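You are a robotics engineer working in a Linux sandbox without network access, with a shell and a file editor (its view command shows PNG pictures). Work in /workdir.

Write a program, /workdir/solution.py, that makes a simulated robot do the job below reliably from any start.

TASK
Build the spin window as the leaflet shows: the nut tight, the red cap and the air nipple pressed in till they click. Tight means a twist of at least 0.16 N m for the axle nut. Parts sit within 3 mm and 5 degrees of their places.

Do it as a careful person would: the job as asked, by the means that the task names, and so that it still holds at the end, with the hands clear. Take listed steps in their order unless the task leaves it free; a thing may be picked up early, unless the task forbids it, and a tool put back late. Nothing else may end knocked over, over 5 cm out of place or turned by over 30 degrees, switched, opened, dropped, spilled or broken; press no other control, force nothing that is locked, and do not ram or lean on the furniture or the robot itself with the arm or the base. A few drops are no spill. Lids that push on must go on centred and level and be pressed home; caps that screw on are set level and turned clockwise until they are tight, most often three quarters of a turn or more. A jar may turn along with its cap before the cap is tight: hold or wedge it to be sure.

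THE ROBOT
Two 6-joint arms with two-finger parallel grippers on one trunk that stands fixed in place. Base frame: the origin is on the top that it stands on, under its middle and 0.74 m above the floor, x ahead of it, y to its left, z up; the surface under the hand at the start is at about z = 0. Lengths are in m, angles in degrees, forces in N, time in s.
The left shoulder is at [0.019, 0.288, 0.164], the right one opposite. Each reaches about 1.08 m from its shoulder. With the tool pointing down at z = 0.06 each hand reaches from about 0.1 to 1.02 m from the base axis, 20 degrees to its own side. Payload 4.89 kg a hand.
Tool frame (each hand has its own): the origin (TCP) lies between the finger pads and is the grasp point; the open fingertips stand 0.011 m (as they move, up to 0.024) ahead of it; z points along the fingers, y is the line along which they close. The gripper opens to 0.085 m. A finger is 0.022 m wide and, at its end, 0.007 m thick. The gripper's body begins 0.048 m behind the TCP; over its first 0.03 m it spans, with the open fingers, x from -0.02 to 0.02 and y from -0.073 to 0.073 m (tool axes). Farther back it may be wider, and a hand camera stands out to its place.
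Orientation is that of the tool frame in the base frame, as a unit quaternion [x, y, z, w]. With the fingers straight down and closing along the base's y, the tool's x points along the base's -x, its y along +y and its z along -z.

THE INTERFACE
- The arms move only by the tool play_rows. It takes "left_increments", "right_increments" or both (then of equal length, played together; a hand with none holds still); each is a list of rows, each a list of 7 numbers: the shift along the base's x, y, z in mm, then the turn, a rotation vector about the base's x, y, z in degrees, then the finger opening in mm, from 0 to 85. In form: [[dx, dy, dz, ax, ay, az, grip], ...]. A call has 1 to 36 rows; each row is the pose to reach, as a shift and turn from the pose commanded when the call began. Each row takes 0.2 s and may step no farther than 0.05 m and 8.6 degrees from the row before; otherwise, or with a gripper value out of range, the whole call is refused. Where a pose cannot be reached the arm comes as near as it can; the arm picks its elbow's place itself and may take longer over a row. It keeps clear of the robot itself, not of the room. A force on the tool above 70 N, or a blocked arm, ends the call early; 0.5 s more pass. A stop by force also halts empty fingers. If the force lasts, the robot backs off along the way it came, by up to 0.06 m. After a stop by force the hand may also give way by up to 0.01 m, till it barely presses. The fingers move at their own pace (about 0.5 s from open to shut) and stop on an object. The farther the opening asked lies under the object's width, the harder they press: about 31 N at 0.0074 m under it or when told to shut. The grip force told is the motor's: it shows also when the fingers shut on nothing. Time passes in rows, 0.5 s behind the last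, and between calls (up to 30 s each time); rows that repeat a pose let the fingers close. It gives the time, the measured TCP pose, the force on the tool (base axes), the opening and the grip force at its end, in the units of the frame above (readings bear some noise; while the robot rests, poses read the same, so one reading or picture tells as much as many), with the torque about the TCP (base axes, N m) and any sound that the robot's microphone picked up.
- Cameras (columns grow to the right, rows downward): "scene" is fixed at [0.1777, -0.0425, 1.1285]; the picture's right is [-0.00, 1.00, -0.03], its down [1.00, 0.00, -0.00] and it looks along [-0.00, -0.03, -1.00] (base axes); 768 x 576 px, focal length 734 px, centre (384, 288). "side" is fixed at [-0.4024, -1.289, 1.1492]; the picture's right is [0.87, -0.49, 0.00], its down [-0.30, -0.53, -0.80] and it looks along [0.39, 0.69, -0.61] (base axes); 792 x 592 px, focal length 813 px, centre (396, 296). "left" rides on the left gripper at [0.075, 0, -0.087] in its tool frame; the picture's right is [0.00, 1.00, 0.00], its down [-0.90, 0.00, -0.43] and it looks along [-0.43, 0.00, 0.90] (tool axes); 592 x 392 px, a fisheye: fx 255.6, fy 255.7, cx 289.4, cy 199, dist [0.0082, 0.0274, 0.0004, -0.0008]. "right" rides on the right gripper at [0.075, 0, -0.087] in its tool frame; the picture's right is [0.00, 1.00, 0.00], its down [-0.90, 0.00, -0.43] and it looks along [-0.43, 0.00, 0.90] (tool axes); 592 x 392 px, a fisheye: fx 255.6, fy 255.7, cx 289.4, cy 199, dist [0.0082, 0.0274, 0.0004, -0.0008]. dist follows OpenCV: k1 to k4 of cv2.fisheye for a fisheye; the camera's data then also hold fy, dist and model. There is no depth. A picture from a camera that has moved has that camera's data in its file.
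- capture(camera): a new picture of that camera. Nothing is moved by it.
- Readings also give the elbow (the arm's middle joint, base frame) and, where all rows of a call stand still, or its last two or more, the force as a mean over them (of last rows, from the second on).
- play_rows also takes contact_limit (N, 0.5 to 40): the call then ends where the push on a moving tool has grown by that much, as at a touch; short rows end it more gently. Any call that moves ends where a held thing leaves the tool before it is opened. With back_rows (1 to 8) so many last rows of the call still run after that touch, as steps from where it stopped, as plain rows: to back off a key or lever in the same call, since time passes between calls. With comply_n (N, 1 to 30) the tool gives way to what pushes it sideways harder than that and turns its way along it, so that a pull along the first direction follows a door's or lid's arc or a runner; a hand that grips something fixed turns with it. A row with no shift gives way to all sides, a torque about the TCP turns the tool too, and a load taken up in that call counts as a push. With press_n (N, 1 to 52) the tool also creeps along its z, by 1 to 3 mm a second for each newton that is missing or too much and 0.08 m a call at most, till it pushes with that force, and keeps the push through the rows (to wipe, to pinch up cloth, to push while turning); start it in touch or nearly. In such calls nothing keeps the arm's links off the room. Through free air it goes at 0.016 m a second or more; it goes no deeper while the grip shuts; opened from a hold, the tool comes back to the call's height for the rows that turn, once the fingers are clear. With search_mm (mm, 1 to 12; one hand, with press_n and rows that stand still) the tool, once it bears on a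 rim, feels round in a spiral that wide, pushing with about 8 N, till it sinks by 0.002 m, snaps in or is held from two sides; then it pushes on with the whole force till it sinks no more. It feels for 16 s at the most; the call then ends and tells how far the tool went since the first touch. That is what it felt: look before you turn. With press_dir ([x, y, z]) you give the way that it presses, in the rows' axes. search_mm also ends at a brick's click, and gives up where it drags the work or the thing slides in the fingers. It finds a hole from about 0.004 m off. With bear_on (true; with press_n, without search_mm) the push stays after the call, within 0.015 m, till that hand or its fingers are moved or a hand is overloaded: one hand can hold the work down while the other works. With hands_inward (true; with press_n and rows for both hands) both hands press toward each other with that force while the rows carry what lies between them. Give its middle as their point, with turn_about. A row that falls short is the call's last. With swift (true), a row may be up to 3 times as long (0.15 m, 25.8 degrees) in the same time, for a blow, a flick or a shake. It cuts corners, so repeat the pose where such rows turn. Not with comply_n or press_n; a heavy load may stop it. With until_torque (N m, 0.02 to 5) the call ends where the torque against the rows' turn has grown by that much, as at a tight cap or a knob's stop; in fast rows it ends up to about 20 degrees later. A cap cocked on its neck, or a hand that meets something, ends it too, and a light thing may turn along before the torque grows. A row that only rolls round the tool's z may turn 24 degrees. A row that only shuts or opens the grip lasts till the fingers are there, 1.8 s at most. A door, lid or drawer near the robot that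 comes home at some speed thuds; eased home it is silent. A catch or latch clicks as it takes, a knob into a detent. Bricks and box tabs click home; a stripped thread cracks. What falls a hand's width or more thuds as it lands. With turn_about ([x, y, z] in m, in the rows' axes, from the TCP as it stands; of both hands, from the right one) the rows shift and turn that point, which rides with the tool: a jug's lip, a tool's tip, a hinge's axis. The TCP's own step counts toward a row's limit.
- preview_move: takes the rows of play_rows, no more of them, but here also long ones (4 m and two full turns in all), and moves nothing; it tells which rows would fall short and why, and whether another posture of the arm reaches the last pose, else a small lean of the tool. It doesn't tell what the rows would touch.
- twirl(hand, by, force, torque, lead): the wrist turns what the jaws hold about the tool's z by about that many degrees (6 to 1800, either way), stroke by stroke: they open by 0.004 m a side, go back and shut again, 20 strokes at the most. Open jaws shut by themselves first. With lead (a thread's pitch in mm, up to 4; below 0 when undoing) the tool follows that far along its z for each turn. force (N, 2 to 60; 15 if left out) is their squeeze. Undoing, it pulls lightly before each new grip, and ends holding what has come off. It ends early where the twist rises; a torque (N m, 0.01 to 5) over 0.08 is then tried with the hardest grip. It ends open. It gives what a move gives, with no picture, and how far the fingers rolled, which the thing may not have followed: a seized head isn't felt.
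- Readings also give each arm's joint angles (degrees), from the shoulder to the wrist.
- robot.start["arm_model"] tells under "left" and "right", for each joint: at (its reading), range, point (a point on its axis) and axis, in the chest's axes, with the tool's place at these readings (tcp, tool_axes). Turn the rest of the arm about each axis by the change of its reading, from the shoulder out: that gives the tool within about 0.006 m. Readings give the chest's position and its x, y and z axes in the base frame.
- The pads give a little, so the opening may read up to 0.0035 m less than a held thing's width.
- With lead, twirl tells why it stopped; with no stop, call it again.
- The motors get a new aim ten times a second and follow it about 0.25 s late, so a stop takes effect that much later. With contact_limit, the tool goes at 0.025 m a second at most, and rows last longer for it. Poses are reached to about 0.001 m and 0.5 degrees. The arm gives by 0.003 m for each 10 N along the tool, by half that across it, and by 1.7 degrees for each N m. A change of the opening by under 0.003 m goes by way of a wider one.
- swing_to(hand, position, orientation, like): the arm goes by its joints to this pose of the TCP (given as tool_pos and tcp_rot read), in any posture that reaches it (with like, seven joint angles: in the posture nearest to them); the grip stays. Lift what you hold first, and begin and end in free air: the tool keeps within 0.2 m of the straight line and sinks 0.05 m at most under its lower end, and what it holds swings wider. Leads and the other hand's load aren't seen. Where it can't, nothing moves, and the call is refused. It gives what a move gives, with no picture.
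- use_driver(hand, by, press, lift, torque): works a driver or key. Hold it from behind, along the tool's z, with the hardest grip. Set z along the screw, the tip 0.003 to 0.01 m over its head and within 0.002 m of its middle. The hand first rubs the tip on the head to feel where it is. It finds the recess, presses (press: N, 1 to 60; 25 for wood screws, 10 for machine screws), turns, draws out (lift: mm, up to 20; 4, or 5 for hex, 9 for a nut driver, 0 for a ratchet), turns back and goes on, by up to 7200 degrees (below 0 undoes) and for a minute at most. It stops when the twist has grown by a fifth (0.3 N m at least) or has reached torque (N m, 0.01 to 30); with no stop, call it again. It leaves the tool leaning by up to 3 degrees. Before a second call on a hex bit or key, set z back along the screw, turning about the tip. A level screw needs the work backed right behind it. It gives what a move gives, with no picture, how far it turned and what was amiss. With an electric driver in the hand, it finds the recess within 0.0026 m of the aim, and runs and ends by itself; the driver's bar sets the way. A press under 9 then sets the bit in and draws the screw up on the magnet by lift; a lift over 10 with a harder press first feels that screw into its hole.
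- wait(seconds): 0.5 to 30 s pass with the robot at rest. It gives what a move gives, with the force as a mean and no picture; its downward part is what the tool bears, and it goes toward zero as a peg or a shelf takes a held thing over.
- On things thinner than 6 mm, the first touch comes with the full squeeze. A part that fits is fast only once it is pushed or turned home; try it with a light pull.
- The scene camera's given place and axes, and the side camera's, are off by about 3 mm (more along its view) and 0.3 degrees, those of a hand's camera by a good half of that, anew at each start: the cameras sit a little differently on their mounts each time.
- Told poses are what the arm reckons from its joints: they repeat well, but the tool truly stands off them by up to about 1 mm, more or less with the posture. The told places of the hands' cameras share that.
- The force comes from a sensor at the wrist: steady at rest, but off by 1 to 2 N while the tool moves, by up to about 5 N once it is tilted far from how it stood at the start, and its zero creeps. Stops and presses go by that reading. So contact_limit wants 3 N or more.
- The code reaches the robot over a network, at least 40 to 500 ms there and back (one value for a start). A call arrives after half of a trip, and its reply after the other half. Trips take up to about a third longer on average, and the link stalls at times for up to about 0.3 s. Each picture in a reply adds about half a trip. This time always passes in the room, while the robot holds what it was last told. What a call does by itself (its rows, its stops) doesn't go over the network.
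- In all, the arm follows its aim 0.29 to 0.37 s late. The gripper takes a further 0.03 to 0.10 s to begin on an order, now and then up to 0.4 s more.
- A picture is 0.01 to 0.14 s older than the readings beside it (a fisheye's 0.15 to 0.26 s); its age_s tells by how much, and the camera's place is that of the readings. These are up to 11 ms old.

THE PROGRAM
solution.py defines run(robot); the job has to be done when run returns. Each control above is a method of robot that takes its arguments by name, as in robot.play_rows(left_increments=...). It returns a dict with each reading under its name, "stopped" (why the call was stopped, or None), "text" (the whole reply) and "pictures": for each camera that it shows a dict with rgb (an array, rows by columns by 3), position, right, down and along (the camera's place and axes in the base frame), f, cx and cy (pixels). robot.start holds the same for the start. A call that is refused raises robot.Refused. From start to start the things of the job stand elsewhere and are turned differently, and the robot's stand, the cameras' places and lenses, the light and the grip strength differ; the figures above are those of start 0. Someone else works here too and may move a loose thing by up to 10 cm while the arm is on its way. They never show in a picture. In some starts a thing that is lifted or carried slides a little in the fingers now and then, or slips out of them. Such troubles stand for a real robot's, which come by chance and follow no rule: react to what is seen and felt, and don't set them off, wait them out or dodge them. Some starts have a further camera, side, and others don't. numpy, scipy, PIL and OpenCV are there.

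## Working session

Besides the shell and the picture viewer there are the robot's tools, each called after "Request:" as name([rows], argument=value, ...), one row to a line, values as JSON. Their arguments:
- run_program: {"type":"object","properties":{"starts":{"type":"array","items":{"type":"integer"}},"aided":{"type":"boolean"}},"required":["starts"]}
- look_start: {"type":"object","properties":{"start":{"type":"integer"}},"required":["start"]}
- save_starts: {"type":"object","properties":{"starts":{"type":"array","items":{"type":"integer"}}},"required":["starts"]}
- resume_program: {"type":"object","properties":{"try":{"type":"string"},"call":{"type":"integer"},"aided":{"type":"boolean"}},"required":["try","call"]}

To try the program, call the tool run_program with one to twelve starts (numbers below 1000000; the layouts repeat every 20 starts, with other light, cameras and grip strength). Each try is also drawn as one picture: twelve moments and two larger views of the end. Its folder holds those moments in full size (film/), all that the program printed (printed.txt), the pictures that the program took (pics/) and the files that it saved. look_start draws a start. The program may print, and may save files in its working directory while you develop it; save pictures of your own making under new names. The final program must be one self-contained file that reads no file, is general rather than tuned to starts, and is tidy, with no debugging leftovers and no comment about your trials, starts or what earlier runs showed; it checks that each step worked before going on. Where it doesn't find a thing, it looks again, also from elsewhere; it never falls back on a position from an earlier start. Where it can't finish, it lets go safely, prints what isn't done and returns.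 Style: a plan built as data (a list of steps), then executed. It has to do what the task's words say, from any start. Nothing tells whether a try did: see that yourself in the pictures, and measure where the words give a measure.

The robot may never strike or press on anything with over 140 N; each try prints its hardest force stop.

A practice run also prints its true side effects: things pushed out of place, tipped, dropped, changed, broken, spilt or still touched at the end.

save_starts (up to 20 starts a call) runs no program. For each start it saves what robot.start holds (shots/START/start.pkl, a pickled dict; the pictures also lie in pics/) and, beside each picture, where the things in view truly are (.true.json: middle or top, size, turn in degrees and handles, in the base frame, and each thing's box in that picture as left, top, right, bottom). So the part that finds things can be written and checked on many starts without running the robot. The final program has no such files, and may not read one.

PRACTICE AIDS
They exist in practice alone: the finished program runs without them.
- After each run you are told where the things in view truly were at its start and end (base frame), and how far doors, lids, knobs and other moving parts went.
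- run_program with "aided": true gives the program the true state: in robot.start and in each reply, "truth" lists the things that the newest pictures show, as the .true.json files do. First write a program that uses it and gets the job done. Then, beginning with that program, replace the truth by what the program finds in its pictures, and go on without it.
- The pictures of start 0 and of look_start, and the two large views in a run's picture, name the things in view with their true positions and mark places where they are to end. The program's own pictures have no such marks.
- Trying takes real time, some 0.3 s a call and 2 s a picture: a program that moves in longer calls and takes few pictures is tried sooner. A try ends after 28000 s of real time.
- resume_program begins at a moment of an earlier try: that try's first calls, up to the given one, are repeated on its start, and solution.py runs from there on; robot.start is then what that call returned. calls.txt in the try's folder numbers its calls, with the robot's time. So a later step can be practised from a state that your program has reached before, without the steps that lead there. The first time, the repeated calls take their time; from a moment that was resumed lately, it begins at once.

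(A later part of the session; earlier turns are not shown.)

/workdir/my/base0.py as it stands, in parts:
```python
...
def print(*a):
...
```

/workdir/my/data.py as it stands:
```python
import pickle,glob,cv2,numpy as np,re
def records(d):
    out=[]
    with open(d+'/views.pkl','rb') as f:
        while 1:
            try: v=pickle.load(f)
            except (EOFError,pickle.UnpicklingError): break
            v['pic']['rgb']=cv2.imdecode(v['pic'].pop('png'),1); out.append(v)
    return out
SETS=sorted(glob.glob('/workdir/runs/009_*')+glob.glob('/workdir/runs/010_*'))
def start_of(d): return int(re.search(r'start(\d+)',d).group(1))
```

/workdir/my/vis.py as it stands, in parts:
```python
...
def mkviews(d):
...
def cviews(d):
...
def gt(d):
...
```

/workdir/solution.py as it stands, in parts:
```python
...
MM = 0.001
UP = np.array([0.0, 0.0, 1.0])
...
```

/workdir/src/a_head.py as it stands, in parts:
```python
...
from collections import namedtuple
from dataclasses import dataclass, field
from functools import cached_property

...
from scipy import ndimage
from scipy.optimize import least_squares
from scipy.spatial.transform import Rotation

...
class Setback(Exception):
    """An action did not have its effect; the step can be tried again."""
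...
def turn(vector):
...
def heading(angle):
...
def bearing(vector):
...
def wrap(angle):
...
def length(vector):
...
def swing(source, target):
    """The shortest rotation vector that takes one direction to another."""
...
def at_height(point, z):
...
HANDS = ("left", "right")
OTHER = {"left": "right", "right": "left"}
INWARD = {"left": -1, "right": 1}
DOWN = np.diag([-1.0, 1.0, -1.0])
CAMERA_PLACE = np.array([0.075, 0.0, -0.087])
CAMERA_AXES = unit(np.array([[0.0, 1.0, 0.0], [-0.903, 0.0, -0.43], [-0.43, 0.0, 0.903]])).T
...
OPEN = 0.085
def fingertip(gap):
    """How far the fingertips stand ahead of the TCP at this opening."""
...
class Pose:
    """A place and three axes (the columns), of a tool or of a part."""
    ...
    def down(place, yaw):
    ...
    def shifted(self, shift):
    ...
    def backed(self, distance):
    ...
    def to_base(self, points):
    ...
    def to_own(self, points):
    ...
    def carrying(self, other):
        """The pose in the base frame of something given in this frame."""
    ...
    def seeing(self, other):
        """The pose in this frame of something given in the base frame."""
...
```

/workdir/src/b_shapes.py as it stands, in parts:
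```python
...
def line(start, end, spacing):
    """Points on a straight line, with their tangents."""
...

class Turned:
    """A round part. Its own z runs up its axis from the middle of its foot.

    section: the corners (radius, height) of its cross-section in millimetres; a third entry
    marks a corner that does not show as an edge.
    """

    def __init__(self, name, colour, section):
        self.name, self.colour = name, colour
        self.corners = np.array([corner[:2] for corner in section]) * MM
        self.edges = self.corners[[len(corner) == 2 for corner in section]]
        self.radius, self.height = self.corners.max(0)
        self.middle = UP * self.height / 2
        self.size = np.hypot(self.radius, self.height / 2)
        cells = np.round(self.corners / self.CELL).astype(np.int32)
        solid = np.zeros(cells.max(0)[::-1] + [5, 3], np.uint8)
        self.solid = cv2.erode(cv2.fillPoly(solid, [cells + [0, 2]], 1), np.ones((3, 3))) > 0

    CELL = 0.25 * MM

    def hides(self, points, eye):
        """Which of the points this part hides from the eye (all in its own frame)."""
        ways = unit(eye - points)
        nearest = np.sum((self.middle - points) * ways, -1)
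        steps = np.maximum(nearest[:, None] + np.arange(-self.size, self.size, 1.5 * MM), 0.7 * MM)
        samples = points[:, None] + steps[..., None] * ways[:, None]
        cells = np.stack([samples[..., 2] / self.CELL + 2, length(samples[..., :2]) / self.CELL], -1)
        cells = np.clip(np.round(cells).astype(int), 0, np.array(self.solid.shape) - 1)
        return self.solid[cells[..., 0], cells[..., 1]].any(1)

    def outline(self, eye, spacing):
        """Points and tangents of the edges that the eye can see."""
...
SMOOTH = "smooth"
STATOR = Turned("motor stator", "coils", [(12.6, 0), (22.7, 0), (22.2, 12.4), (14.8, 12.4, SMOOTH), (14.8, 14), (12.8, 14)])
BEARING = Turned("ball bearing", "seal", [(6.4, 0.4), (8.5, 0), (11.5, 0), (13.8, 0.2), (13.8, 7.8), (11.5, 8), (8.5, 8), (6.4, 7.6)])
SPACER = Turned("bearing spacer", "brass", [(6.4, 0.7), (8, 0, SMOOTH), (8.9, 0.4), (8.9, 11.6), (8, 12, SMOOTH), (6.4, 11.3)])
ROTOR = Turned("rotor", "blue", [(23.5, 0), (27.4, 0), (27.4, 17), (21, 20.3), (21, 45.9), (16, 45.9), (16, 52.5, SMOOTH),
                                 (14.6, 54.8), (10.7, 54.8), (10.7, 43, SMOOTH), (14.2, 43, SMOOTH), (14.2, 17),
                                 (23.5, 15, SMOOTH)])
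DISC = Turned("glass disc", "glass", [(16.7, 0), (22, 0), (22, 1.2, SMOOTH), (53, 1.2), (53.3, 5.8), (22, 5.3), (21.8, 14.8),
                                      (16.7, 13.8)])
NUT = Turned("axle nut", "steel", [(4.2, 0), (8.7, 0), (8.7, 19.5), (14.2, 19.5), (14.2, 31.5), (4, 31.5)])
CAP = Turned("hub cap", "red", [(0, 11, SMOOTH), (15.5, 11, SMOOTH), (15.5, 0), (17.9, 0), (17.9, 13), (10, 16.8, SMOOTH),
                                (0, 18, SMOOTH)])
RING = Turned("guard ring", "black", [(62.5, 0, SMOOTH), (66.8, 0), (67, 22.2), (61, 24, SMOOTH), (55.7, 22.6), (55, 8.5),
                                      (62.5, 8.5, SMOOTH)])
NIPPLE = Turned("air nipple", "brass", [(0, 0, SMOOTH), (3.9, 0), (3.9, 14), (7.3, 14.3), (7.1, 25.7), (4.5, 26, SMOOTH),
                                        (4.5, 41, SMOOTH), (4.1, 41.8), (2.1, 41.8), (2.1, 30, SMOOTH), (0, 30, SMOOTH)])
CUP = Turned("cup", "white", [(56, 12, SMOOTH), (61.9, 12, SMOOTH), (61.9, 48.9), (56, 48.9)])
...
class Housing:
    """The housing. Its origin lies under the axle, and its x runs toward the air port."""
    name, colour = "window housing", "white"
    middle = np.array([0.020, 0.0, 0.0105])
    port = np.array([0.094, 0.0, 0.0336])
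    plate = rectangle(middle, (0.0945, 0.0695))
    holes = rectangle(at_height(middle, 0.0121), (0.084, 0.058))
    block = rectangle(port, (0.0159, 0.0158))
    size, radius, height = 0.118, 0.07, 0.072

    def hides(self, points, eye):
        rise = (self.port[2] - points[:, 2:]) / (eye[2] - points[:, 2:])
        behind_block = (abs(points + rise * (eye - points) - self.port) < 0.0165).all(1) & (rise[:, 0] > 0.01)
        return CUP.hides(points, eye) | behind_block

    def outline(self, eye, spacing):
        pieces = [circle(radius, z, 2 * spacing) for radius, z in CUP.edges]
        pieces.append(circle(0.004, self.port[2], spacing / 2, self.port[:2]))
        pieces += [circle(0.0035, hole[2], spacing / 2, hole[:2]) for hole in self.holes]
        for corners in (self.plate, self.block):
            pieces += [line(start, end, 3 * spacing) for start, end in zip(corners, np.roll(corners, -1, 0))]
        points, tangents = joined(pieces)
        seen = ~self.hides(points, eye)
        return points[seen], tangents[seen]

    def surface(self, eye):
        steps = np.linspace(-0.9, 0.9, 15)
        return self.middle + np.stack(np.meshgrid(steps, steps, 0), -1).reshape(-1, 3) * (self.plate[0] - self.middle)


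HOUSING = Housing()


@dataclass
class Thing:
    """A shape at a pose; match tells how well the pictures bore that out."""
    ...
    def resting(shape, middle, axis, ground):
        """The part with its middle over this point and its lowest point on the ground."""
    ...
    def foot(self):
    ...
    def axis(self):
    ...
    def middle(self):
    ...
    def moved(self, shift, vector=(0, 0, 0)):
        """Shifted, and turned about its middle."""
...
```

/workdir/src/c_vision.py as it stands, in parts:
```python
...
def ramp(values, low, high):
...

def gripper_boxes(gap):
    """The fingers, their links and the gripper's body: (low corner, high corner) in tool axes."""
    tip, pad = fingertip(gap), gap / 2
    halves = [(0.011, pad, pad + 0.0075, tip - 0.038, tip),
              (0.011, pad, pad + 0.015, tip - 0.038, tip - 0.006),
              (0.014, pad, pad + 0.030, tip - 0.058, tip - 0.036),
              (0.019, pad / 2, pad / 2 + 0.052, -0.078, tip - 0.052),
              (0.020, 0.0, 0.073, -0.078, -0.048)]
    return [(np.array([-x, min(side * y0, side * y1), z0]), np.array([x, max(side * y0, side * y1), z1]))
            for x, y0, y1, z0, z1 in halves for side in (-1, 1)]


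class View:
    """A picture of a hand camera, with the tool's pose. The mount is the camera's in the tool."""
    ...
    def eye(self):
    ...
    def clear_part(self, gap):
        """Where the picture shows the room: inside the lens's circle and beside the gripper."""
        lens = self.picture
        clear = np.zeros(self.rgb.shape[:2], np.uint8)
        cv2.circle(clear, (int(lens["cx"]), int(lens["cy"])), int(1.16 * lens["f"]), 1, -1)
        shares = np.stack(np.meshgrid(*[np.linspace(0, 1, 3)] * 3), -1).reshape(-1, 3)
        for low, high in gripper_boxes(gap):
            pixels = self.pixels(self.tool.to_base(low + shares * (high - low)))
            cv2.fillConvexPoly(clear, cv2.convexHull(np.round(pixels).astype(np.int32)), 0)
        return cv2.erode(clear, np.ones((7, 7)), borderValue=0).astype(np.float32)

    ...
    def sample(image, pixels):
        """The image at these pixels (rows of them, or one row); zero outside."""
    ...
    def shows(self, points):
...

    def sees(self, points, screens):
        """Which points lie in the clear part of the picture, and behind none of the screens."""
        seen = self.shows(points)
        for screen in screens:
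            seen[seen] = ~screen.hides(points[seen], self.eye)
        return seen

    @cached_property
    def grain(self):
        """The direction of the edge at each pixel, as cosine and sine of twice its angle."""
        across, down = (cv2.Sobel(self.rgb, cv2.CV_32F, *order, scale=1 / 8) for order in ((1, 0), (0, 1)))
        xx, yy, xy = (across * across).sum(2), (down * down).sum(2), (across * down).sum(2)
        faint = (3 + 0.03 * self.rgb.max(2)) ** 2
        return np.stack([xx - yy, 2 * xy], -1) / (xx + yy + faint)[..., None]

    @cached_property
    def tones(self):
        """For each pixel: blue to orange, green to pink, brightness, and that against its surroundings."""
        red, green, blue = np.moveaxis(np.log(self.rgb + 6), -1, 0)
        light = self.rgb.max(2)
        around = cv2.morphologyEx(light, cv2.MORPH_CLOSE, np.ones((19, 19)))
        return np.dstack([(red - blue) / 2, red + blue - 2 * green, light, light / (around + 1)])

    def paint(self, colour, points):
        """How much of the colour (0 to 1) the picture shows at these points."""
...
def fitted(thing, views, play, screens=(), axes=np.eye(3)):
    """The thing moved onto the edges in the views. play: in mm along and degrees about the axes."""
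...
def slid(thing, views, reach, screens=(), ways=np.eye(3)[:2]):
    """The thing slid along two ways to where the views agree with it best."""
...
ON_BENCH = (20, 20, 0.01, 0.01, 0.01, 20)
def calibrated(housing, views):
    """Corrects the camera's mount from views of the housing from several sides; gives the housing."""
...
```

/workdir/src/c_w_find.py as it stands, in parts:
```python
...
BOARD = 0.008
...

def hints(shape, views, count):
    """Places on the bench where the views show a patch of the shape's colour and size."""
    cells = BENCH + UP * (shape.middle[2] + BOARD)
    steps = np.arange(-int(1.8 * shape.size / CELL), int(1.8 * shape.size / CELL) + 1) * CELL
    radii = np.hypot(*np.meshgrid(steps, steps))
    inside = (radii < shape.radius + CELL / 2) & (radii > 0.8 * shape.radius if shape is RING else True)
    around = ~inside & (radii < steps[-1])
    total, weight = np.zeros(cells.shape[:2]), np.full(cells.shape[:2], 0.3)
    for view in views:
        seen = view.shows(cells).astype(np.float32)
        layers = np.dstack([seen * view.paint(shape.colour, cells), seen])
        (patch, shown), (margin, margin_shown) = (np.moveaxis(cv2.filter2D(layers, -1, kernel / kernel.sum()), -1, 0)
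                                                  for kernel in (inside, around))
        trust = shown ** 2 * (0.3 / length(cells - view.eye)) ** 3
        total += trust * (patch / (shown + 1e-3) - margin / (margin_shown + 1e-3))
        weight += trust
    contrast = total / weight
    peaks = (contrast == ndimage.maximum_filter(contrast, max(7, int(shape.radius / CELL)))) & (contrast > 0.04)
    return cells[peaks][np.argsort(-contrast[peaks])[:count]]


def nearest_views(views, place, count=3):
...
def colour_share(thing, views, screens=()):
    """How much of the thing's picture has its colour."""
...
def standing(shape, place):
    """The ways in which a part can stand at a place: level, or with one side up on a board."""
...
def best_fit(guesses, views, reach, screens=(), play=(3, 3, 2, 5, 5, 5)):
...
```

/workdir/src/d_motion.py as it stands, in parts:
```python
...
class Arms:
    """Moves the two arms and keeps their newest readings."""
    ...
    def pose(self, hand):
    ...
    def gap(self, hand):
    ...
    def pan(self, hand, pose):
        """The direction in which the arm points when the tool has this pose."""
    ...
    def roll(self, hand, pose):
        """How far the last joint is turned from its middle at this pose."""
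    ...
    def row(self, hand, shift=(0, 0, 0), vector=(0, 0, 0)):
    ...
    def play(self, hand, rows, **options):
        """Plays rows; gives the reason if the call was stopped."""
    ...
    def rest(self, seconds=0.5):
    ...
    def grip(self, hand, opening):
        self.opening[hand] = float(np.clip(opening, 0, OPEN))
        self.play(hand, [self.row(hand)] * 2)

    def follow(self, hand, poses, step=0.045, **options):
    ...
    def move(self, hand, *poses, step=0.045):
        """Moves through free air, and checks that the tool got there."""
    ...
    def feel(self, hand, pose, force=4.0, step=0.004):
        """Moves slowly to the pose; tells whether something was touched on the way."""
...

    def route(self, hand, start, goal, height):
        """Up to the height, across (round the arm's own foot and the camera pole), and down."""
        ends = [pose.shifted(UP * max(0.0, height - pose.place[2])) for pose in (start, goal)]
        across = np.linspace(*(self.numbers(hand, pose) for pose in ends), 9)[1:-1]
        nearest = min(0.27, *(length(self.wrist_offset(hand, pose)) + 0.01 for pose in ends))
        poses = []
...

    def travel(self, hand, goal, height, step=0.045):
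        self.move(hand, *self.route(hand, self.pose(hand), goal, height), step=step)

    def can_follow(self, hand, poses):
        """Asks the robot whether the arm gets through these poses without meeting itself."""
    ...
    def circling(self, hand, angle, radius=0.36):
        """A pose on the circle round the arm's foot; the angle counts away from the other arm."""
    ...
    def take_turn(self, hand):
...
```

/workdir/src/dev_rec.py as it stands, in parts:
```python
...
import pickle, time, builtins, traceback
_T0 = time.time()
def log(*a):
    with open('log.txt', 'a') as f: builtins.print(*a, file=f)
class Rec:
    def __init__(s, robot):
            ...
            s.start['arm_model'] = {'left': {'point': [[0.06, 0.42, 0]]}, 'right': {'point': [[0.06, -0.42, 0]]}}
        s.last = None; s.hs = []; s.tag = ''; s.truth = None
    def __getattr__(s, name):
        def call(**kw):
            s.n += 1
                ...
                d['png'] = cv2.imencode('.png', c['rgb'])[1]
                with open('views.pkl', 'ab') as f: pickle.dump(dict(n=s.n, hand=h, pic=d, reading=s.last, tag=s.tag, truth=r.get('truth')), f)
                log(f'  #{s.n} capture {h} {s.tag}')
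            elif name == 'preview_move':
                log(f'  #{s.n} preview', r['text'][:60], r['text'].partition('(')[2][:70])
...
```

```bash
cd /workdir && python - <<'E'
s=open('src/b_shapes.py').read()
s=s.replace('''    section: the corners (radius, height) of its cross-section in millimetres; a third entry
    marks a corner that does not show as an edge.
    """

    def __init__(self, name, colour, section):
        self.name, self.colour = name, colour
''','''    section: the corners (radius, height) of its cross-section in millimetres; a third entry
    marks a corner that does not show as an edge.
    """
    CELL = 0.25 * MM

    def __init__(self, name, looks, section):
        self.name, self.looks = name, looks
''').replace('''
    CELL = 0.25 * MM

    def hides''','''
    def hides''')
s=s.replace('''class Turned:''','''# A thing's colour, the least share of its picture that has it, and the least match of its outline.
Looks = namedtuple("Looks", "colour share match")


class Turned:''')
for n,c,sh,m in [("motor stator","coils",.4,.36),("ball bearing","seal",.18,.55),("bearing spacer","brass",.25,.52),("rotor","blue",.2,.48),("glass disc","glass",.15,.52),("axle nut","steel",.4,.46),("hub cap","red",.55,.55),("guard ring","black",.45,.58),("air nipple","brass",.3,.28),("cup","white",.4,.4)]:
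    s=s.replace(f'Turned("{n}", "{c}", ',f'Turned("{n}", Looks("{c}", {sh}, {m}), ')
s=s.replace('name, colour = "window housing", "white"','name, looks = "window housing", Looks("white", 0.4, 0.5)')
s=s.replace('''

HOUSING = Housing()''','''
    def skyline(self, points, margin):
        radii = length(points[:, :2])
        on_plate, on_block = ((abs(points - corners.mean(0)) < np.ptp(corners, axis=0) / 2 + margin)[:, :2].all(1)
                              for corners in (self.plate, self.block))
        return np.max([on_plate * 0.012, on_block * self.port[2], (abs(radii - 0.059) < 0.003 + margin) * CUP.height,
                       (radii < 0.012 + margin) * 0.028, (radii < 0.006 + margin) * self.height], 0)


HOUSING = Housing()''')
s+='''
    def skyline(self, points, margin):
        """How high the thing stands at these points, or within the margin of them."""
        if self.shape is HOUSING:
            return HOUSING.skyline(self.pose.to_own(points), margin)
        radii = length((points - self.middle)[:, :2])
        if abs(self.axis[2]) < 0.9:
            return self.top * (radii < self.shape.size + margin)
        return self.top * ((radii < self.shape.radius + margin) & (radii > self.shape.corners[:, 0].min() - margin))
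'''
open('src/b_shapes.py','w').write(s)
s=open('src/c_w_find.py').read()
s=s.replace('shape.colour','shape.looks.colour')
s=s.replace('def hints(shape, views, count):','def hints(shape, views, count, ground=BOARD):').replace('(shape.middle[2] + BOARD)','(shape.middle[2] + ground)')
s+='''

def is_shown(thing, views, screens=(), leniency=1.0):
    looks = thing.shape.looks
    return thing.match > leniency * looks.match and colour_share(thing, views, screens) > leniency * looks.share


def find_parts(shape, views, known, count=1):
    """Up to so many parts of this shape that the views show, apart from the known things."""
    found = []
    for place in hints(shape, views, count + 5):
        near = nearest_views(views, place)
        if near and not any(length((thing.middle - place)[:2]) < 0.02 for thing in [*known, *found]):
            part = best_fit(standing(shape, place), near, 0.012)
            if is_shown(part, near):
                found.append(part)
        if len(found) == count:
            break
    return found


def riding(housing, fixtures):
    """The things that are fixed to the housing, in the base frame."""
    return [Thing(thing.shape, housing.pose.carrying(thing.pose)) for thing in fixtures]


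def find_housing(views, fixtures):
    """Finds the widest circle round the axle first, and then how the plate is turned about it."""
    centred = [thing for thing in fixtures if thing.shape in (DISC, RING)]
    circle_thing = centred[-1] if centred else Thing(CUP, Pose(np.zeros(3), np.eye(3)))
    for place in hints(circle_thing.shape, views, 4, circle_thing.foot[2]):
        near = nearest_views(views, place)
        if near:
            axle = at_height(slid(circle_thing.moved(at_height(place, 0)), near, 0.05).foot, 0)
            turns = [Thing(HOUSING, Pose(axle, turn(UP * yaw))) for yaw in range(0, 360, 4)]
            housing = max(turns, key=lambda thing: slid(thing, near[:2], 0.002).match)
            housing = fitted(housing, near, ON_BENCH, riding(housing, fixtures))
            if is_shown(housing, near, riding(housing, fixtures)):
                return housing
    return None
'''
open('src/c_w_find.py','w').write(s)
E
cd my && cat > t9.py <<'E'
from vis import *
from multiprocessing import Pool
def job(d):
    V=[v for v in mkviews(d) if v.tag=='survey']; G=gt(d); out=[]; t=time.time()
    H=find_housing(V[:5],[]); g=G[0]; out.append('H %.2f %.1f %.1f %.1fs'%(H.match,length(H.foot-g.foot)*1000,wrap(bearing(H.pose.axes[:,0])-bearing(g.pose.axes[:,0])),time.time()-t) if H else 'NO HOUSING')
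    V=[v for v in cviews(d) if v.tag=='survey']
    known=[]
    for s in (RING,DISC,ROTOR,CAP,BEARING,SPACER,STATOR,NUT,NIPPLE):
        f=find_parts(s,V,known,2 if s is BEARING else 1); known+=f
        out.append(s.name.split()[-1]+' '+','.join('%.1f'%min(length(g.middle-T.middle)*1000 for g in G if g.shape is s) for T in f))
    print(start_of(d),' | '.join(out),'%.1fs'%(time.time()-t))
Pool(2).map(job,SETS)
E
time python t9.py
```

```text
20 H 0.81 2.0 -0.5 1.2s | ring 0.9 | disc 0.1 | rotor 0.5 | cap 1.0 | bearing 0.2,0.3 | spacer 0.6 | stator 0.6 | nut 0.2 | nipple 0.7 4.6s
21 H 0.71 2.3 0.6 0.9s | ring 0.3 | disc 1.1 | rotor 0.8 | cap 0.5 | bearing 1.0,0.7 | spacer 1.4 | stator 1.6 | nut 0.4 | nipple 1.9 4.1s
25 H 0.83 2.2 -0.1 0.6s | ring 0.9 | disc 0.6 | rotor 0.4 | cap 0.7 | bearing 0.7,1.0 | spacer 1.2 | stator 1.1 | nut 1.1 | nipple 0.4 3.8s
27 H 0.84 2.1 -0.3 0.7s | ring 0.6 | disc 0.9 | rotor 0.5 | cap 0.5 | bearing 0.8,0.3 | spacer 1.4 | stator 0.4 | nut 0.4 | nipple 1.0 4.0s
28 H 0.86 2.9 -0.3 0.7s | ring 0.3 | disc 0.7 | rotor 0.2 | cap 0.8 | bearing 0.3,0.3 | spacer 0.3 | stator 0.7 | nut 1.0 | nipple 0.6 4.0s
30 NO HOUSING | ring 0.6 | disc 0.8 | rotor 0.6 | cap 0.2 | bearing 1.3,0.8 | spacer 0.7 | stator 0.3 | nut 0.2 | nipple 1.1 4.9s
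26 H 0.85 2.0 0.3 0.8s | ring 0.5 | disc 0.3 | rotor 1.1 | cap 0.8 | bearing 0.2,0.3 | spacer 0.7 | stator 13.2 | nut 1.8 | nipple 0.2 4.2s
38 H 0.87 1.8 0.3 0.6s | ring 0.6 | disc 1.1 | rotor 0.0 | cap 0.3 | bearing 0.7,0.1 | spacer 1.3 | stator 0.5 | nut 2.1 | nipple 1.1 3.8s
22 H 0.86 2.2 -0.2 1.6s | ring 0.7 | disc 0.2 | rotor 1.1 | cap 6.6 | bearing 1.4,0.3 | spacer 2.0 | stator 2.7 | nut 0.8 | nipple 0.7 4.9s
24 H 0.88 2.2 -0.3 1.1s | ring 0.4 | disc 1.6 | rotor 0.5 | cap 0.4 | bearing 0.5,0.1 | spacer 0.8 | stator 0.3 | nut 0.8 | nipple 0.1 4.5s
32 H 0.89 1.9 -0.1 0.8s | ring 0.2 | disc 0.1 | rotor 0.4 | cap 0.5 | bearing 0.7,0.5 | spacer 1.5 | stator 8.3 | nut 0.6 | nipple 0.4 4.2s
33 H 0.88 4.0 0.4 1.1s | ring 0.1 | disc 0.5 | rotor 0.5 | cap 0.2 | bearing 1.0,0.8 | spacer 0.6 | stator 0.1 | nut 0.3 | nipple 0.8 4.4s
real	0m27.659s
user	0m53.051s
sys	0m0.974s
```

```bash
cd /workdir && cat > src/e_bench.py <<'E'


# ---------------------------------------------------------------- knowing the bench

SWEEPS = {"right": [(0.35, -0.60), (0.35, -0.46), (0.30, -0.32), (0.38, -0.12), (0.28, 0.05), (0.18, -0.16)],
          "left": [(0.33, 0.54), (0.33, 0.40), (0.36, 0.26), (0.38, 0.08), (0.18, 0.0), (0.18, 0.18)]}
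SWEEP_HEIGHT = 0.21
TRAVEL_HEIGHT = 0.14
PLAINEST_FIRST = (RING, DISC, ROTOR, CAP, BEARING, SPACER, STATOR, NUT, NIPPLE)


class Bench:
    """Works with one hand at a time, and keeps track of where the things are."""

    def __init__(self, robot):
        self.robot, self.arms = robot, Arms(robot)
        self.hand = "right"
        self.mounts = {hand: Pose(CAMERA_PLACE, CAMERA_AXES) for hand in HANDS}
        self.uncalibrated = set(HANDS)
        self.overview = []
        self.housing = None
        self.fixtures = []
        self.loose = []

    @property
    def tool(self):
        return self.arms.pose(self.hand)

    @property
    def built(self):
        return riding(self.housing, self.fixtures)

    def skyline(self, points, margin):
        return np.max([thing.skyline(points, margin) for thing in [self.housing, *self.built, *self.loose]], 0)

    def use(self, hand):
        self.arms.take_turn(hand)
        self.hand = hand

    def way_to(self, poses, height):
        """The way to the first of the poses, if the arm can also go on through the others."""
        way = self.arms.route(self.hand, self.tool, poses[0], height)
        in_range = all(self.arms.in_range(self.hand, pose) for pose in poses)
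        return way if in_range and self.arms.can_follow(self.hand, [*way, *poses[1:]]) else None

    def go(self, pose, height=TRAVEL_HEIGHT):
        """Goes to the pose if there is a way; tells whether there was."""
        way = self.way_to([pose], height)
        if way:
            self.arms.move(self.hand, *way)
        return bool(way)

    def look(self):
        self.arms.rest()
        picture = self.robot.capture(camera=self.hand)["pictures"][self.hand]
        return View(picture, self.tool.place, self.arms.gap(self.hand), self.mounts[self.hand])

    def look_from(self, poses, height=TRAVEL_HEIGHT):
        return [self.look() for pose in poses if self.go(pose, height)]

    def look_round(self, place, height):
        """Views of a place from three sides."""
        yaws = INWARD[self.hand] * np.array([100.0, 10.0, -70.0])
        return self.look_from(Pose.down(at_height(place + 0.02 * heading(yaw), height), yaw) for yaw in yaws)

    def sweep(self, hand, yaw=90):
        """Views of the hand's half of the bench."""
        self.use(hand)
        self.arms.grip(hand, OPEN)
        poses = [Pose.down((*place, SWEEP_HEIGHT), yaw * INWARD[hand]) for place in SWEEPS[hand]]
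        return self.look_from(poses, SWEEP_HEIGHT)

    def calibrate(self, views):
        """Finds the housing, and from it how the camera sits on this hand."""
        for _ in range(3):
            housing = find_housing(views, self.fixtures) or find_housing(views[-1:], self.fixtures)
            if housing is None:
                views = self.sweep(self.hand, yaw=30)
                continue
            views = self.look_round(housing.foot, TRAVEL_HEIGHT)
            singles = [fitted(slid(housing, [view], 0.008), [view], ON_BENCH) for view in views]
            if len(views) > 1 and all(is_shown(single, [view]) for single, view in zip(singles, views)):
                self.housing = calibrated(fitted(singles[0], views, ON_BENCH), views)
                return
        raise Setback("the housing was not found")

    def survey(self, shapes):
        """Looks the whole bench over, and notes where the parts of these shapes stand."""
        self.arms.stand_back()
        for hand in ("right", "left"):
            views = self.sweep(hand)
            self.calibrate(views)
            self.overview += views
        for shape in PLAINEST_FIRST:
            self.loose += find_parts(shape, self.overview, [self.housing, *self.loose], shapes.count(shape))

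    def measure_housing(self, view, screens=()):
        """Notes where the housing stands now; gives how far that is from where it was thought."""
        before, screens = self.housing, [*self.built, *screens]
        housing = fitted(slid(before, [view], 0.003, screens), [view], ON_BENCH, screens)
        if not is_shown(housing, [view], screens):
            housing = (find_housing([view], self.fixtures)
                       or find_housing(self.look_round(before.foot, SWEEP_HEIGHT), self.fixtures))
        if housing is None:
            raise Setback("the housing was not found")
        self.housing = housing
        return length(housing.pose.to_base(HOUSING.holes) - before.pose.to_base(HOUSING.holes)).max()

    def search(self, shape, near=None):
        """Looks for a part: round the place where it was last, and then all over the bench."""
        tours = [partial(self.sweep, hand, yaw) for yaw in (90, 20) for hand in (self.hand, OTHER[self.hand])]
        if near is not None:
            tours.insert(0, partial(self.look_round, near, SWEEP_HEIGHT))
        for tour in tours:
            for part in find_parts(shape, tour(), [*self.built, *self.loose]):
                return part
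        raise Setback(f"the {shape.name} was not found")
E
cat > src/f_pick.py <<'E'


# ---------------------------------------------------------------- picking parts up

# How a part is held: its width there, the fingertips' height over its foot, and how far off its axis.
Grip = namedtuple("Grip", "width tip aside", defaults=[0.0])
SLACK = 0.016
SQUEEZE = 0.008
CAMERA_BOX = np.array([0.02, -0.025, -0.125]), np.array([0.1, 0.025, -0.072])


def grasp_pose(part, grip, yaw):
    axes = turn(swing(UP, part.axis)) @ turn(UP * yaw) @ DOWN
    return Pose(part.foot + (grip.tip + fingertip(grip.width)) * part.axis + grip.aside * axes[:, 1], axes)


def approach(part, grip, yaw):
    """The poses on the way down to a part: high over it, just over it, and round it."""
    grasp = grasp_pose(part, grip, yaw)
    hover = grasp.backed(part.shape.height - grip.tip + 0.016)
    high = Pose.down(at_height(part.middle, max(TRAVEL_HEIGHT, hover.place[2] + 0.06)), yaw)
    return [high, hover, grasp]


def settled(part, views):
    """The part fitted closely to the views, and set level on its ground if it is nearly so."""
    part = fitted(part, views, (3, 3, 3, 5, 5, 5))
    ground = min((0.0, BOARD, PEDESTAL), key=lambda height: abs(height - part.foot[2]))
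    level = Thing.resting(part.shape, part.middle, UP, ground)
    if length(part.axis - UP) * part.shape.radius < 1.5 * MM and abs(ground - part.foot[2]) < 2.5 * MM:
        return fitted(level, views, (3, 3, 0.1, 0.01, 0.01, 0.01))
    return part


class Picker(Bench):
    """Adds picking up. What the hand holds is kept as a thing in the tool's frame."""
    held = None

    @property
    def carried(self):
        return Thing(self.held.shape, self.tool.carrying(self.held.pose))

    def crowding(self, pose, gap, views):
        """How much of the hand would be in known things, or where the views show no bare bench."""
        points = pose.to_base(np.concatenate([box_points(*box) for box in [*gripper_boxes(gap), CAMERA_BOX]]))
        hits = points[:, 2] < self.skyline(points, 0.004) + 0.5 * MM
        bare = [view.shows(points) * view.calm(points)
                * (view.paint("wood", points) + view.paint("board", points) * (points[:, 2] > BOARD)) for view in views]
        doubt = (1 - np.max(bare, 0)) * np.interp(points[:, 2], [0.03, 0.08], [1.0, 0.1])
        return 5 * hits.sum() + doubt.sum()

    def ranked_yaws(self, hand, part, grip, views):
        """The yaws at which the hand could take the part, the roomiest and handiest first."""
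        views = nearest_views(views, part.middle, 6) or views
        handy = self.tool.yaw if length((self.tool.place - part.middle)[:2]) < 0.08 else 45 * INWARD[hand]
        costs = {}
        for yaw in wrap(handy + np.arange(0.0, 360, 15)):
            poses = approach(part, grip, yaw)
            if all(self.arms.in_range(hand, pose) for pose in poses):
                costs[yaw] = self.crowding(poses[-1], grip.width + SLACK, views) + abs(wrap(yaw - handy)) / 25
        return sorted(costs, key=costs.get)

    def go_over(self, part, grip, views):
        """Brings the better placed hand high over the part; gives the poses of the way down."""
        def remoteness(hand):
            return length(part.middle - self.arms.base[hand]) + 0.35 * (hand != self.hand)

        for hand in sorted(HANDS, key=remoteness):
            for yaw in self.ranked_yaws(hand, part, grip, views):
                self.use(hand)
                self.arms.grip(hand, grip.width + SLACK)
                poses = approach(part, grip, yaw)
                way = self.way_to(poses, TRAVEL_HEIGHT)
                if way:
                    self.arms.move(hand, *way)
                    return poses
        raise Setback(f"no hand can reach the {part.shape.name}")

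    def close_in(self, part, grip):
        """Looks at the part on the way down to it, and follows it if it is no longer there."""
        views = self.overview
        for _ in range(4):
            high, hover, _ = self.go_over(part, grip, views)
            views = [self.look()]
            seen = best_fit([part, *standing(part.shape, part.middle)], views, 0.015)
            if is_shown(seen, views):
                self.arms.move(self.hand, hover.shifted(at_height(seen.middle - part.middle, 0)))
                views.append(self.look())
                seen = settled(best_fit([seen, *standing(part.shape, seen.middle)], views, 0.006), views)
            if not is_shown(seen, views):
                part = self.search(part.shape, part.middle)
                continue
            part, views = seen, views + self.overview
            for yaw in self.ranked_yaws(self.hand, part, grip, views)[:8]:
                poses = approach(part, grip, yaw)[1:]
                if self.arms.can_follow(self.hand, poses):
                    return part, *poses
        raise Setback(f"the hand did not get over the {part.shape.name}")

    def check_hold(self, grip):
        if not grip.width - 0.004 < self.arms.gap(self.hand) < grip.width + 0.004:
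            raise Setback(f"the {self.held.shape.name} is not in the fingers")

    def pick(self, part, grip):
        part, hover, grasp = self.close_in(part, grip)
        self.arms.move(self.hand, hover.backed(-0.008))
        if self.arms.feel(self.hand, grasp) and length(self.tool.place - grasp.place) > 2 * MM:
            raise Setback(f"the fingers met something beside the {part.shape.name}")
        self.arms.grip(self.hand, grip.width - SQUEEZE)
        self.held = Thing(part.shape, self.tool.seeing(part.pose))
        self.check_hold(grip)
        self.arms.move(self.hand, self.tool.backed(0.025), step=0.012)
        self.check_hold(grip)

    def measure_held(self, view):
        """Notes how the part sits in the fingers now."""
        part, (x, y, z) = self.carried, view.tool.axes.T
        firm = fitted(part, [view], (2, 1, 0.15, 0.2, 0.2, 0.2), axes=view.tool.axes)
        guesses = [slid(part.moved(0, tilt * y), [view], 0.008, ways=np.array([x, z])) for tilt in (0, -10, 10)]
        loose = fitted(max(guesses, key=lambda guess: guess.match), [view], (3, 1, 3, 5, 5, 5), axes=view.tool.axes)
        self.dev_held(part, firm, loose, view)  # dev
        part = firm if firm.match > loose.match - 0.04 else loose
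        if not is_shown(part, [view], leniency=0.6):
            raise Setback(f"the {part.shape.name} is not seen in the fingers")
        self.held = Thing(part.shape, view.tool.seeing(part.pose))

    def release(self, room=0.008):
        """Opens the fingers a little, and draws them straight up off the part."""
        top = self.carried.top
        self.arms.grip(self.hand, self.arms.gap(self.hand) + room)
        self.held = None
        self.arms.move(self.hand, Pose(at_height(self.tool.place, max(top + 0.05, 0.11)), self.tool.axes), step=0.02)
E
cat > src/g_build.py <<'E'


# ---------------------------------------------------------------- fitting the parts

THREAD_LENGTH = 0.008
TIGHT = 0.26
STROKE = 300


class Builder(Picker):
    """Adds the ways to fit a part, and the check that it sits."""

    def seating_pose(self, step, yaw):
        """The tool's pose at which the held part is on its seat."""
        axes = turn(UP * yaw) @ DOWN
        axes = turn(swing(axes @ self.held.axis, UP)) @ axes
        return Pose(self.housing.pose.to_base(step.seat) - axes @ self.held.foot, axes)

    def over_seat(self, step, height, yaw=None):
        """The tool's pose at which the held part hangs over its seat, its foot at this height."""
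        return self.seating_pose(step, self.tool.yaw if yaw is None else yaw).shifted(UP * (height - step.seat[2]))

    def carry(self, step):
        """Carries the part to over its seat, clear of the work."""
        clear = max(thing.skyline(self.housing.foot[None], 0.1)[0] for thing in [self.housing, *self.built]) + 0.014

        def cost(yaw):
            points = self.seating_pose(step, yaw).to_base(hand_points(step.grip.width + SLACK))
            hits = (points[:, 2] < self.skyline(points, 0.004)).sum()
            return hits + abs(wrap(yaw - 45 * INWARD[self.hand])) / 20 + abs(wrap(yaw - self.tool.yaw)) / 25

        for yaw in sorted(np.arange(-180.0, 180, 15), key=cost):
            poses = [self.over_seat(step, clear, yaw), self.seating_pose(step, yaw)]
            way = self.way_to(poses, poses[0].place[2])
            if way:
                self.arms.move(self.hand, *way, step=0.03)
                return
        raise Setback(f"the hand cannot reach the seat of the {step.shape.name}")

    def correction(self, step):
        """Looks at the part and the work; gives how far the part is off its line."""
        self.check_hold(step.grip)
        view = self.look()
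        self.measure_held(view)
        self.measure_housing(view, [self.carried])
        part = self.carried
        return length((part.foot - self.housing.pose.to_base(step.seat))[:2]) + length(part.axis - UP) * part.shape.radius

    def line_up(self, step):
        """Brings the part to just over the mouth of its seat."""
        for _ in range(4):
            self.carry(step)
            if self.correction(step) > 0.006:
                continue
            self.arms.move(self.hand, self.over_seat(step, self.carried.foot[2] - 0.005))
            touched = self.arms.feel(self.hand, self.over_seat(step, step.mouth + 0.007), step=0.005)
            if not touched and self.correction(step) < 0.003:
                self.arms.feel(self.hand, self.over_seat(step, step.mouth + 0.002))
                return
        raise Setback(f"the {step.shape.name} could not be lined up")

    def lower(self, step, height):
        """Lowers the part till its foot is at the height; feels for the way in where it catches."""
        for _ in range(3):
            self.line_up(step)
            self.arms.feel(self.hand, self.over_seat(step, height - MM))
            for _ in range(2):
                if self.carried.foot[2] > height + 0.0025:
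                    self.arms.play(self.hand, [self.arms.row(self.hand)] * 2, press_n=8, search_mm=2.5)
                    self.arms.feel(self.hand, self.tool.shifted(UP * (height - MM - self.carried.foot[2])))
            self.check_hold(step.grip)
            if self.carried.foot[2] < height + 0.0025:
                return
        raise Setback(f"the {step.shape.name} did not go in")

    def slide_on(self, step):
        self.lower(step, step.seat[2])
        self.release()

    def drop_on(self, step):
        """For the ring: the inner finger has to stay above the glass, so it goes the last bit alone."""
        self.lower(step, 0.0665 - step.grip.tip + MM)
        self.release()

    def screw_on(self, step):
        self.lower(step, step.seat[2] + THREAD_LENGTH)
        arms, hand = self.arms, self.hand
        for _ in range(14):
            arms.grip(hand, step.grip.width + 0.008)
            self.measure_housing(self.look(), [self.carried])
            start = Pose.down(at_height(self.housing.foot, self.tool.place[2]), 0)
            arms.wind(hand, Pose.down(start.place, arms.pan(hand, start) + STROKE / 2))
            arms.grip(hand, step.grip.width - 0.005)
            stopped = arms.screw(hand, STROKE, 20, 0.12)
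            if stopped:
                break
        arms.grip(hand, step.grip.width + 0.008)
        start = Pose.down(at_height(self.housing.foot, self.tool.place[2]), 0)
        arms.wind(hand, Pose.down(start.place, arms.pan(hand, start) + 60))
        arms.grip(hand, step.grip.width - 0.012)
        arms.screw(hand, 90, 2.5, TIGHT)
        self.release()

    def snap_in(self, step):
        self.arms.sounds.clear()
        self.lower(step, step.mouth - 0.005)
        self.arms.feel(self.hand, self.tool.shifted(UP * (step.seat[2] - MM - self.carried.foot[2])))
        for force in (12, 20, 28):
            if not any("snap" in sound or "click" in sound for sound in self.arms.sounds):
                self.arms.play(self.hand, [self.arms.row(self.hand)] * 8, press_n=force)
        self.dev_pull(step)  # dev
        self.release()

    def is_seated(self, step):
        """Looks whether the part sits on its seat."""
        seat = self.housing.pose.to_base(step.seat)
        self.arms.move(self.hand, Pose.down(at_height(seat, self.tool.place[2]), self.tool.yaw))
        view = self.look()
        self.measure_housing(view, riding(self.housing, [step.fixture]))
        wanted, screens = riding(self.housing, [step.fixture])[0], [self.housing, *self.built]
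        part = fitted(wanted, [view], (0.3, 0.3, 3, 3, 3, 0.1), screens)
        self.dev_seat(wanted, part, view, screens)  # dev
        return is_shown(part, [view], screens, 0.7) and length(part.foot - wanted.foot) < 0.0025 and part.tilt < 5

    def do(self, step):
        """Carries out a step of the plan; tells whether the part sits in the end."""
        candidates = [part for part in self.loose if part.shape is step.shape]
        part = candidates[0] if candidates else self.search(step.shape)
        self.loose = [thing for thing in self.loose if thing is not part]
        for attempt in range(4):
            try:
                if attempt:
                    self.arms.grip(self.hand, self.arms.gap(self.hand) + 0.008)
                    self.held = None
                    part = self.search(step.shape, self.tool.place)
                self.pick(part, step.grip)
                step.fit(self, step)
                self.is_seated(step)
                return True
            except Setback as setback:
                print(f"{step.shape.name}: {setback}")
        return False
E
cat > src/h_plan.py <<'E'


# ---------------------------------------------------------------- the plan

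@dataclass
class Step:
    """seat: the place of the part's foot in the housing; mouth: its height where the fit begins."""
    shape: Turned
    fit: Callable
    seat: tuple
    mouth: float
    grip: Grip

    @property
    def fixture(self):
        return Thing(self.shape, Pose(np.array(self.seat), np.eye(3)))


PLAN = [
    Step(STATOR, Builder.slide_on, seat=(0, 0, 0.012), mouth=0.028, grip=Grip(0.045, 0.005)),
    Step(BEARING, Builder.slide_on, seat=(0, 0, 0.028), mouth=0.056, grip=Grip(0.028, 0.001)),
    Step(SPACER, Builder.slide_on, seat=(0, 0, 0.036), mouth=0.056, grip=Grip(0.018, 0.002)),
    Step(BEARING, Builder.slide_on, seat=(0, 0, 0.048), mouth=0.056, grip=Grip(0.028, 0.001)),
    Step(ROTOR, Builder.slide_on, seat=(0, 0, 0.013), mouth=0.039, grip=Grip(0.042, 0.028)),
    Step(DISC, Builder.slide_on, seat=(0, 0, 0.0587), mouth=0.068, grip=Grip(0.044, 0.0075)),
    Step(NUT, Builder.screw_on, seat=(0, 0, 0.056), mouth=0.072, grip=Grip(0.0295, 0.021)),
    Step(CAP, Builder.snap_in, seat=(0, 0, 0.077), mouth=0.088, grip=Grip(0.036, 0.003)),
    Step(RING, Builder.drop_on, seat=(0, 0, 0.042), mouth=0.056, grip=Grip(0.0128, 0.016, aside=0.0606)),
    Step(NIPPLE, Builder.snap_in, seat=(0.094, 0, 0.020), mouth=0.034, grip=Grip(0.0145, 0.017)),
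]


def run(robot):
    builder = Builder(robot)
    steps = list(PLAN)
    try:
        builder.survey([step.shape for step in steps])
        while steps and builder.do(steps[0]):
            steps.pop(0)
    except Setback as setback:
        print(setback)
    print("Not done: " + ", ".join(step.shape.name for step in steps) if steps else "The spin window is built.")
E
cat > src/dev_run.py <<'E'

np.set_printoptions(precision=2, suppress=True, linewidth=200)
def desc(t): return f'{t.shape.name} foot {t.foot*1000} tilt {t.tilt:.1f} m {t.match:.2f}' if isinstance(t, Thing) else (t.shape.name if isinstance(t, Step) else (t.name if isinstance(t, Turned) else ('%.4f' % t if isinstance(t, float) else (str(t) if isinstance(t, (bool, np.bool_, str)) else ''))))
def _held(self, part, firm, loose, view):
    f = lambda t: f'{view.tool.to_own(t.foot)*1000} {np.degrees(view.tool.axes.T @ t.axis)[:2]} m {t.match:.2f}'
    log('    HELD', part.shape.name, 'was', f(part), 'firm', f(firm), 'loose', f(loose), 'col %.2f' % colour_share(firm, [view]))
def _seat(self, wanted, part, view, screens):
    log('    SEAT', part.shape.name, (part.foot - wanted.foot) * 1000, 'tilt %.1f m %.2f col %.2f' % (part.tilt, part.match, colour_share(part, [view], screens)))
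def _pull(self, step):
    self.arms.grip(self.hand, step.grip.width + 0.004); self.arms.grip(self.hand, step.grip.width - 0.008)
    self.arms.feel(self.hand, self.tool.shifted(UP * 0.003), force=3, step=0.0004); self.arms.rest()
Builder.dev_held = _held; Builder.dev_seat = _seat; Builder.dev_pull = _pull
_stack = []
def _trace(name):
    f = getattr(Builder, name)
    def g(self, *a, **k):
        _stack.append(name); self.robot.tag = '/'.join(_stack); self.robot.builder = self
        log(' ' * len(_stack) + '>' + name, *map(desc, a))
        try: r = f(self, *a, **k)
        except Exception as e:
            log(' ' * len(_stack) + '!' + name, repr(e)); raise
        finally:
            _stack.pop(); self.robot.tag = '/'.join(_stack)
        d = desc(r[0] if isinstance(r, tuple) else r)
        if d: log(' ' * len(_stack) + ' <' + name, d, desc(self.housing) if name == 'measure_housing' else '')
        if name == 'survey': log('\n'.join(map(desc, self.loose)))
        return r
    setattr(Builder, name, g)
for _n in TRACED:
    if hasattr(Builder, _n): _trace(_n)
def print(*a): builtins.print(*a); log('PRINT', *a)
_run = run
def run(robot):
    robot = Rec(robot)
    try: _run(robot)
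    except Exception: log(traceback.format_exc()); builtins.print(traceback.format_exc()[-400:])
    log('real', time.time() - _T0, 'cpu', time.process_time())
E
python - <<'E'
s=open('src/dev_rec.py').read()
s=s.replace("_T0 = time.time()","_T0 = time.time()\nTRACED = 'survey calibrate search measure_housing go_over close_in pick release carry correction line_up lower screw_on snap_in is_seated do recover stand_up set_down locate tighten press_home tip_over let_go withdraw'.split()")
s=s.replace("s.truth = None\n","s.truth = None; s.builder = None; s.seen = {}\n")
s=s.replace("pickle.dump(dict(n=s.n, hand=h, pic=d, reading=s.last, tag=s.tag, truth=r.get('truth')), f)","pickle.dump(dict(n=s.n, hand=h, pic=d, reading=s.last, tag=s.tag, truth=r.get('truth'), state=s.state(h)), f)")
s=s.replace("""                log(f'  #{s.n} capture {h} {s.tag}')
""","""                log(f'  #{s.n} capture {h}')
                for t in r.get('truth') or []:
                    k = (t['name'], tuple(t['centre']), t.get('tilt'))
                    if k not in s.seen and 'foot_top_z' in t: s.seen[k] = 1; log('      TRUE', t['name'], (np.array(t['centre']) * 1000).round().tolist(), t['foot_top_z'], 'tilt', t['tilt'], 'yaw', t['yaw'])
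""")
s=s.replace("    def __getattr__","""    def state(s, h):
        b = s.builder
        if b is None or h not in HANDS: return None
        f = lambda t: None if t is None else (t.shape.name, t.pose.place, t.pose.axes)
        return dict(mount=(b.mounts[h].place, b.mounts[h].axes), held=f(b.held), housing=f(b.housing), fixtures=[f(t) for t in b.fixtures], loose=[f(t) for t in b.loose])
    def __getattr__""")
open('src/dev_rec.py','w').write(s)
s=open('src/a_head.py').read()
s=s.replace('from functools import cached_property','from functools import cached_property, partial\nfrom typing import Callable').replace('dataclass, field','dataclass').replace('from scipy.optimize import least_squares\n','')
open('src/a_head.py','w').write(s)
s=open('src/c_vision.py').read()
s=s.replace('''        shares = np.stack(np.meshgrid(*[np.linspace(0, 1, 3)] * 3), -1).reshape(-1, 3)
        for low, high in gripper_boxes(gap):
            pixels = self.pixels(self.tool.to_base(low + shares * (high - low)))
''','''        for box in gripper_boxes(gap):
            pixels = self.pixels(self.tool.to_base(box))
''')
s=s.replace('''def gripper_boxes(gap):
    """The fingers, their links and the gripper's body: (low corner, high corner) in tool axes."""''','''def box_points(*ranges):
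    return np.stack(np.meshgrid(*(np.linspace(*ends, 3) for ends in ranges)), -1).reshape(-1, 3)


def gripper_boxes(gap):
    """Points on the fingers, on their links and on the gripper's body, box by box, in tool axes."""''')
s=s.replace('''    return [(np.array([-x, min(side * y0, side * y1), z0]), np.array([x, max(side * y0, side * y1), z1]))
            for x, y0, y1, z0, z1 in halves for side in (-1, 1)]
''','''    return [box_points((-x, x), (side * y0, side * y1), (z0, z1)) for x, y0, y1, z0, z1 in halves for side in (-1, 1)]


def hand_points(gap):
    camera = box_points((0.02, 0.1), (-0.025, 0.025), (-0.125, -0.072))
    return np.concatenate([*gripper_boxes(gap), camera])
''')
s=s.replace('''    @cached_property
    def tones''','''    @cached_property
    def bustle(self):
        return cv2.GaussianBlur(length(self.grain), (0, 0), 3)

    def calm(self, points):
        """How free of edges (0 to 1) the picture is at these points."""
        return ramp(self.sample(self.bustle, self.pixels(points)), 0.3, 0.12)

    @cached_property
    def tones''')
open('src/c_vision.py','w').write(s)
s=open('src/f_pick.py').read()
s=s.replace("CAMERA_BOX = np.array([0.02, -0.025, -0.125]), np.array([0.1, 0.025, -0.072])\n","").replace("np.concatenate([box_points(*box) for box in [*gripper_boxes(gap), CAMERA_BOX]])","hand_points(gap)")
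open('src/f_pick.py','w').write(s)
s=open('src/d_motion.py').read()
s=s.replace('''        self.opening[hand] = float(np.clip(opening, 0, OPEN))
        self.play(hand, [self.row(hand)] * 2)
''','''        opening = float(np.clip(opening, 0, OPEN))
        if opening != self.opening[hand]:
            self.opening[hand] = opening
            self.play(hand, [self.row(hand)] * 2)
''')
s=s.replace('''    def travel(self, hand, goal, height, step=0.045):
        self.move(hand, *self.route(hand, self.pose(hand), goal, height), step=step)

''','')
s=s.replace('''    def route(self''','''    def wind(self, hand, pose):
        """Rolls an upright tool quickly to the pose's yaw, and then goes the rest of the way."""
        angle = self.roll(hand, pose) - self.roll(hand, self.pose(hand))
        axis = -self.pose(hand).axes[:, 2]
        shares = np.linspace(0, 1, int(abs(angle) / 22) + 2)[1:]
        self.play(hand, [self.row(hand, vector=share * angle * axis) for share in shares], swift=True)
        self.move(hand, pose)

    def screw(self, hand, angle, pace, torque):
        """Turns clockwise with a light push; tells whether the torque was reached on the way."""
        rows = [self.row(hand, vector=-turned * UP) for turned in np.arange(pace, angle + pace / 2, pace)]
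        return bool(self.play(hand, rows, press_n=3, until_torque=torque))

    def route(self''')
s+='''
    def stand_back(self):
        """Draws both hands up and back from where they start, over the leaflet's top."""
        for hand in HANDS:
            start = self.pose(hand)
            self.move(hand, start.shifted(UP * max(0.0, 0.3 - start.place[2])), self.circling(hand, 0))
'''
open('src/d_motion.py','w').write(s)
E
cat > my/build.sh <<'E'
#!/bin/bash
# build.sh dev | final
cd /workdir
if [ "$1" = final ]; then cat src/[a-h]_*.py | grep -v '# dev$' > solution.py; else cat src/[a-h]_*.py src/dev_rec.py src/dev_run.py $2 > solution.py; fi
python -m pyflakes solution.py 2>/dev/null; python -c "import solution" && wc -l solution.py
E
chmod +x my/build.sh; ls src; my/build.sh dev; grep -n "^# ----" solution.py
```

```text
a_head.py
b_shapes.py
c_vision.py
c_w_find.py
d_motion.py
dev_collect.py
dev_rec.py
dev_run.py
e_bench.py
f_pick.py
g_build.py
h_plan.py
1339 solution.py
23:# ---------------------------------------------------------------- geometry
60:# ---------------------------------------------------------------- the robot's build
122:# ---------------------------------------------------------------- the shapes of the parts
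320:# ---------------------------------------------------------------- pictures
492:# ---------------------------------------------------------------- fitting shapes to pictures
550:# ---------------------------------------------------------------- finding things
644:# ---------------------------------------------------------------- moving the arms
826:# ---------------------------------------------------------------- knowing the bench
943:# ---------------------------------------------------------------- picking parts up
1074:# ---------------------------------------------------------------- fitting the parts
1216:# ---------------------------------------------------------------- the plan
1257:# ---- dev: recording proxy
```

```bash
cd /workdir && python - <<'E'
s=open('src/g_build.py').read()
s=s.replace('''                self.is_seated(step)
                return True''','''                self.is_seated(step)
                self.fixtures.append(step.fixture)
                return True''')
open('src/g_build.py','w').write(s)
E
my/build.sh dev
```

```text
1340 solution.py
```

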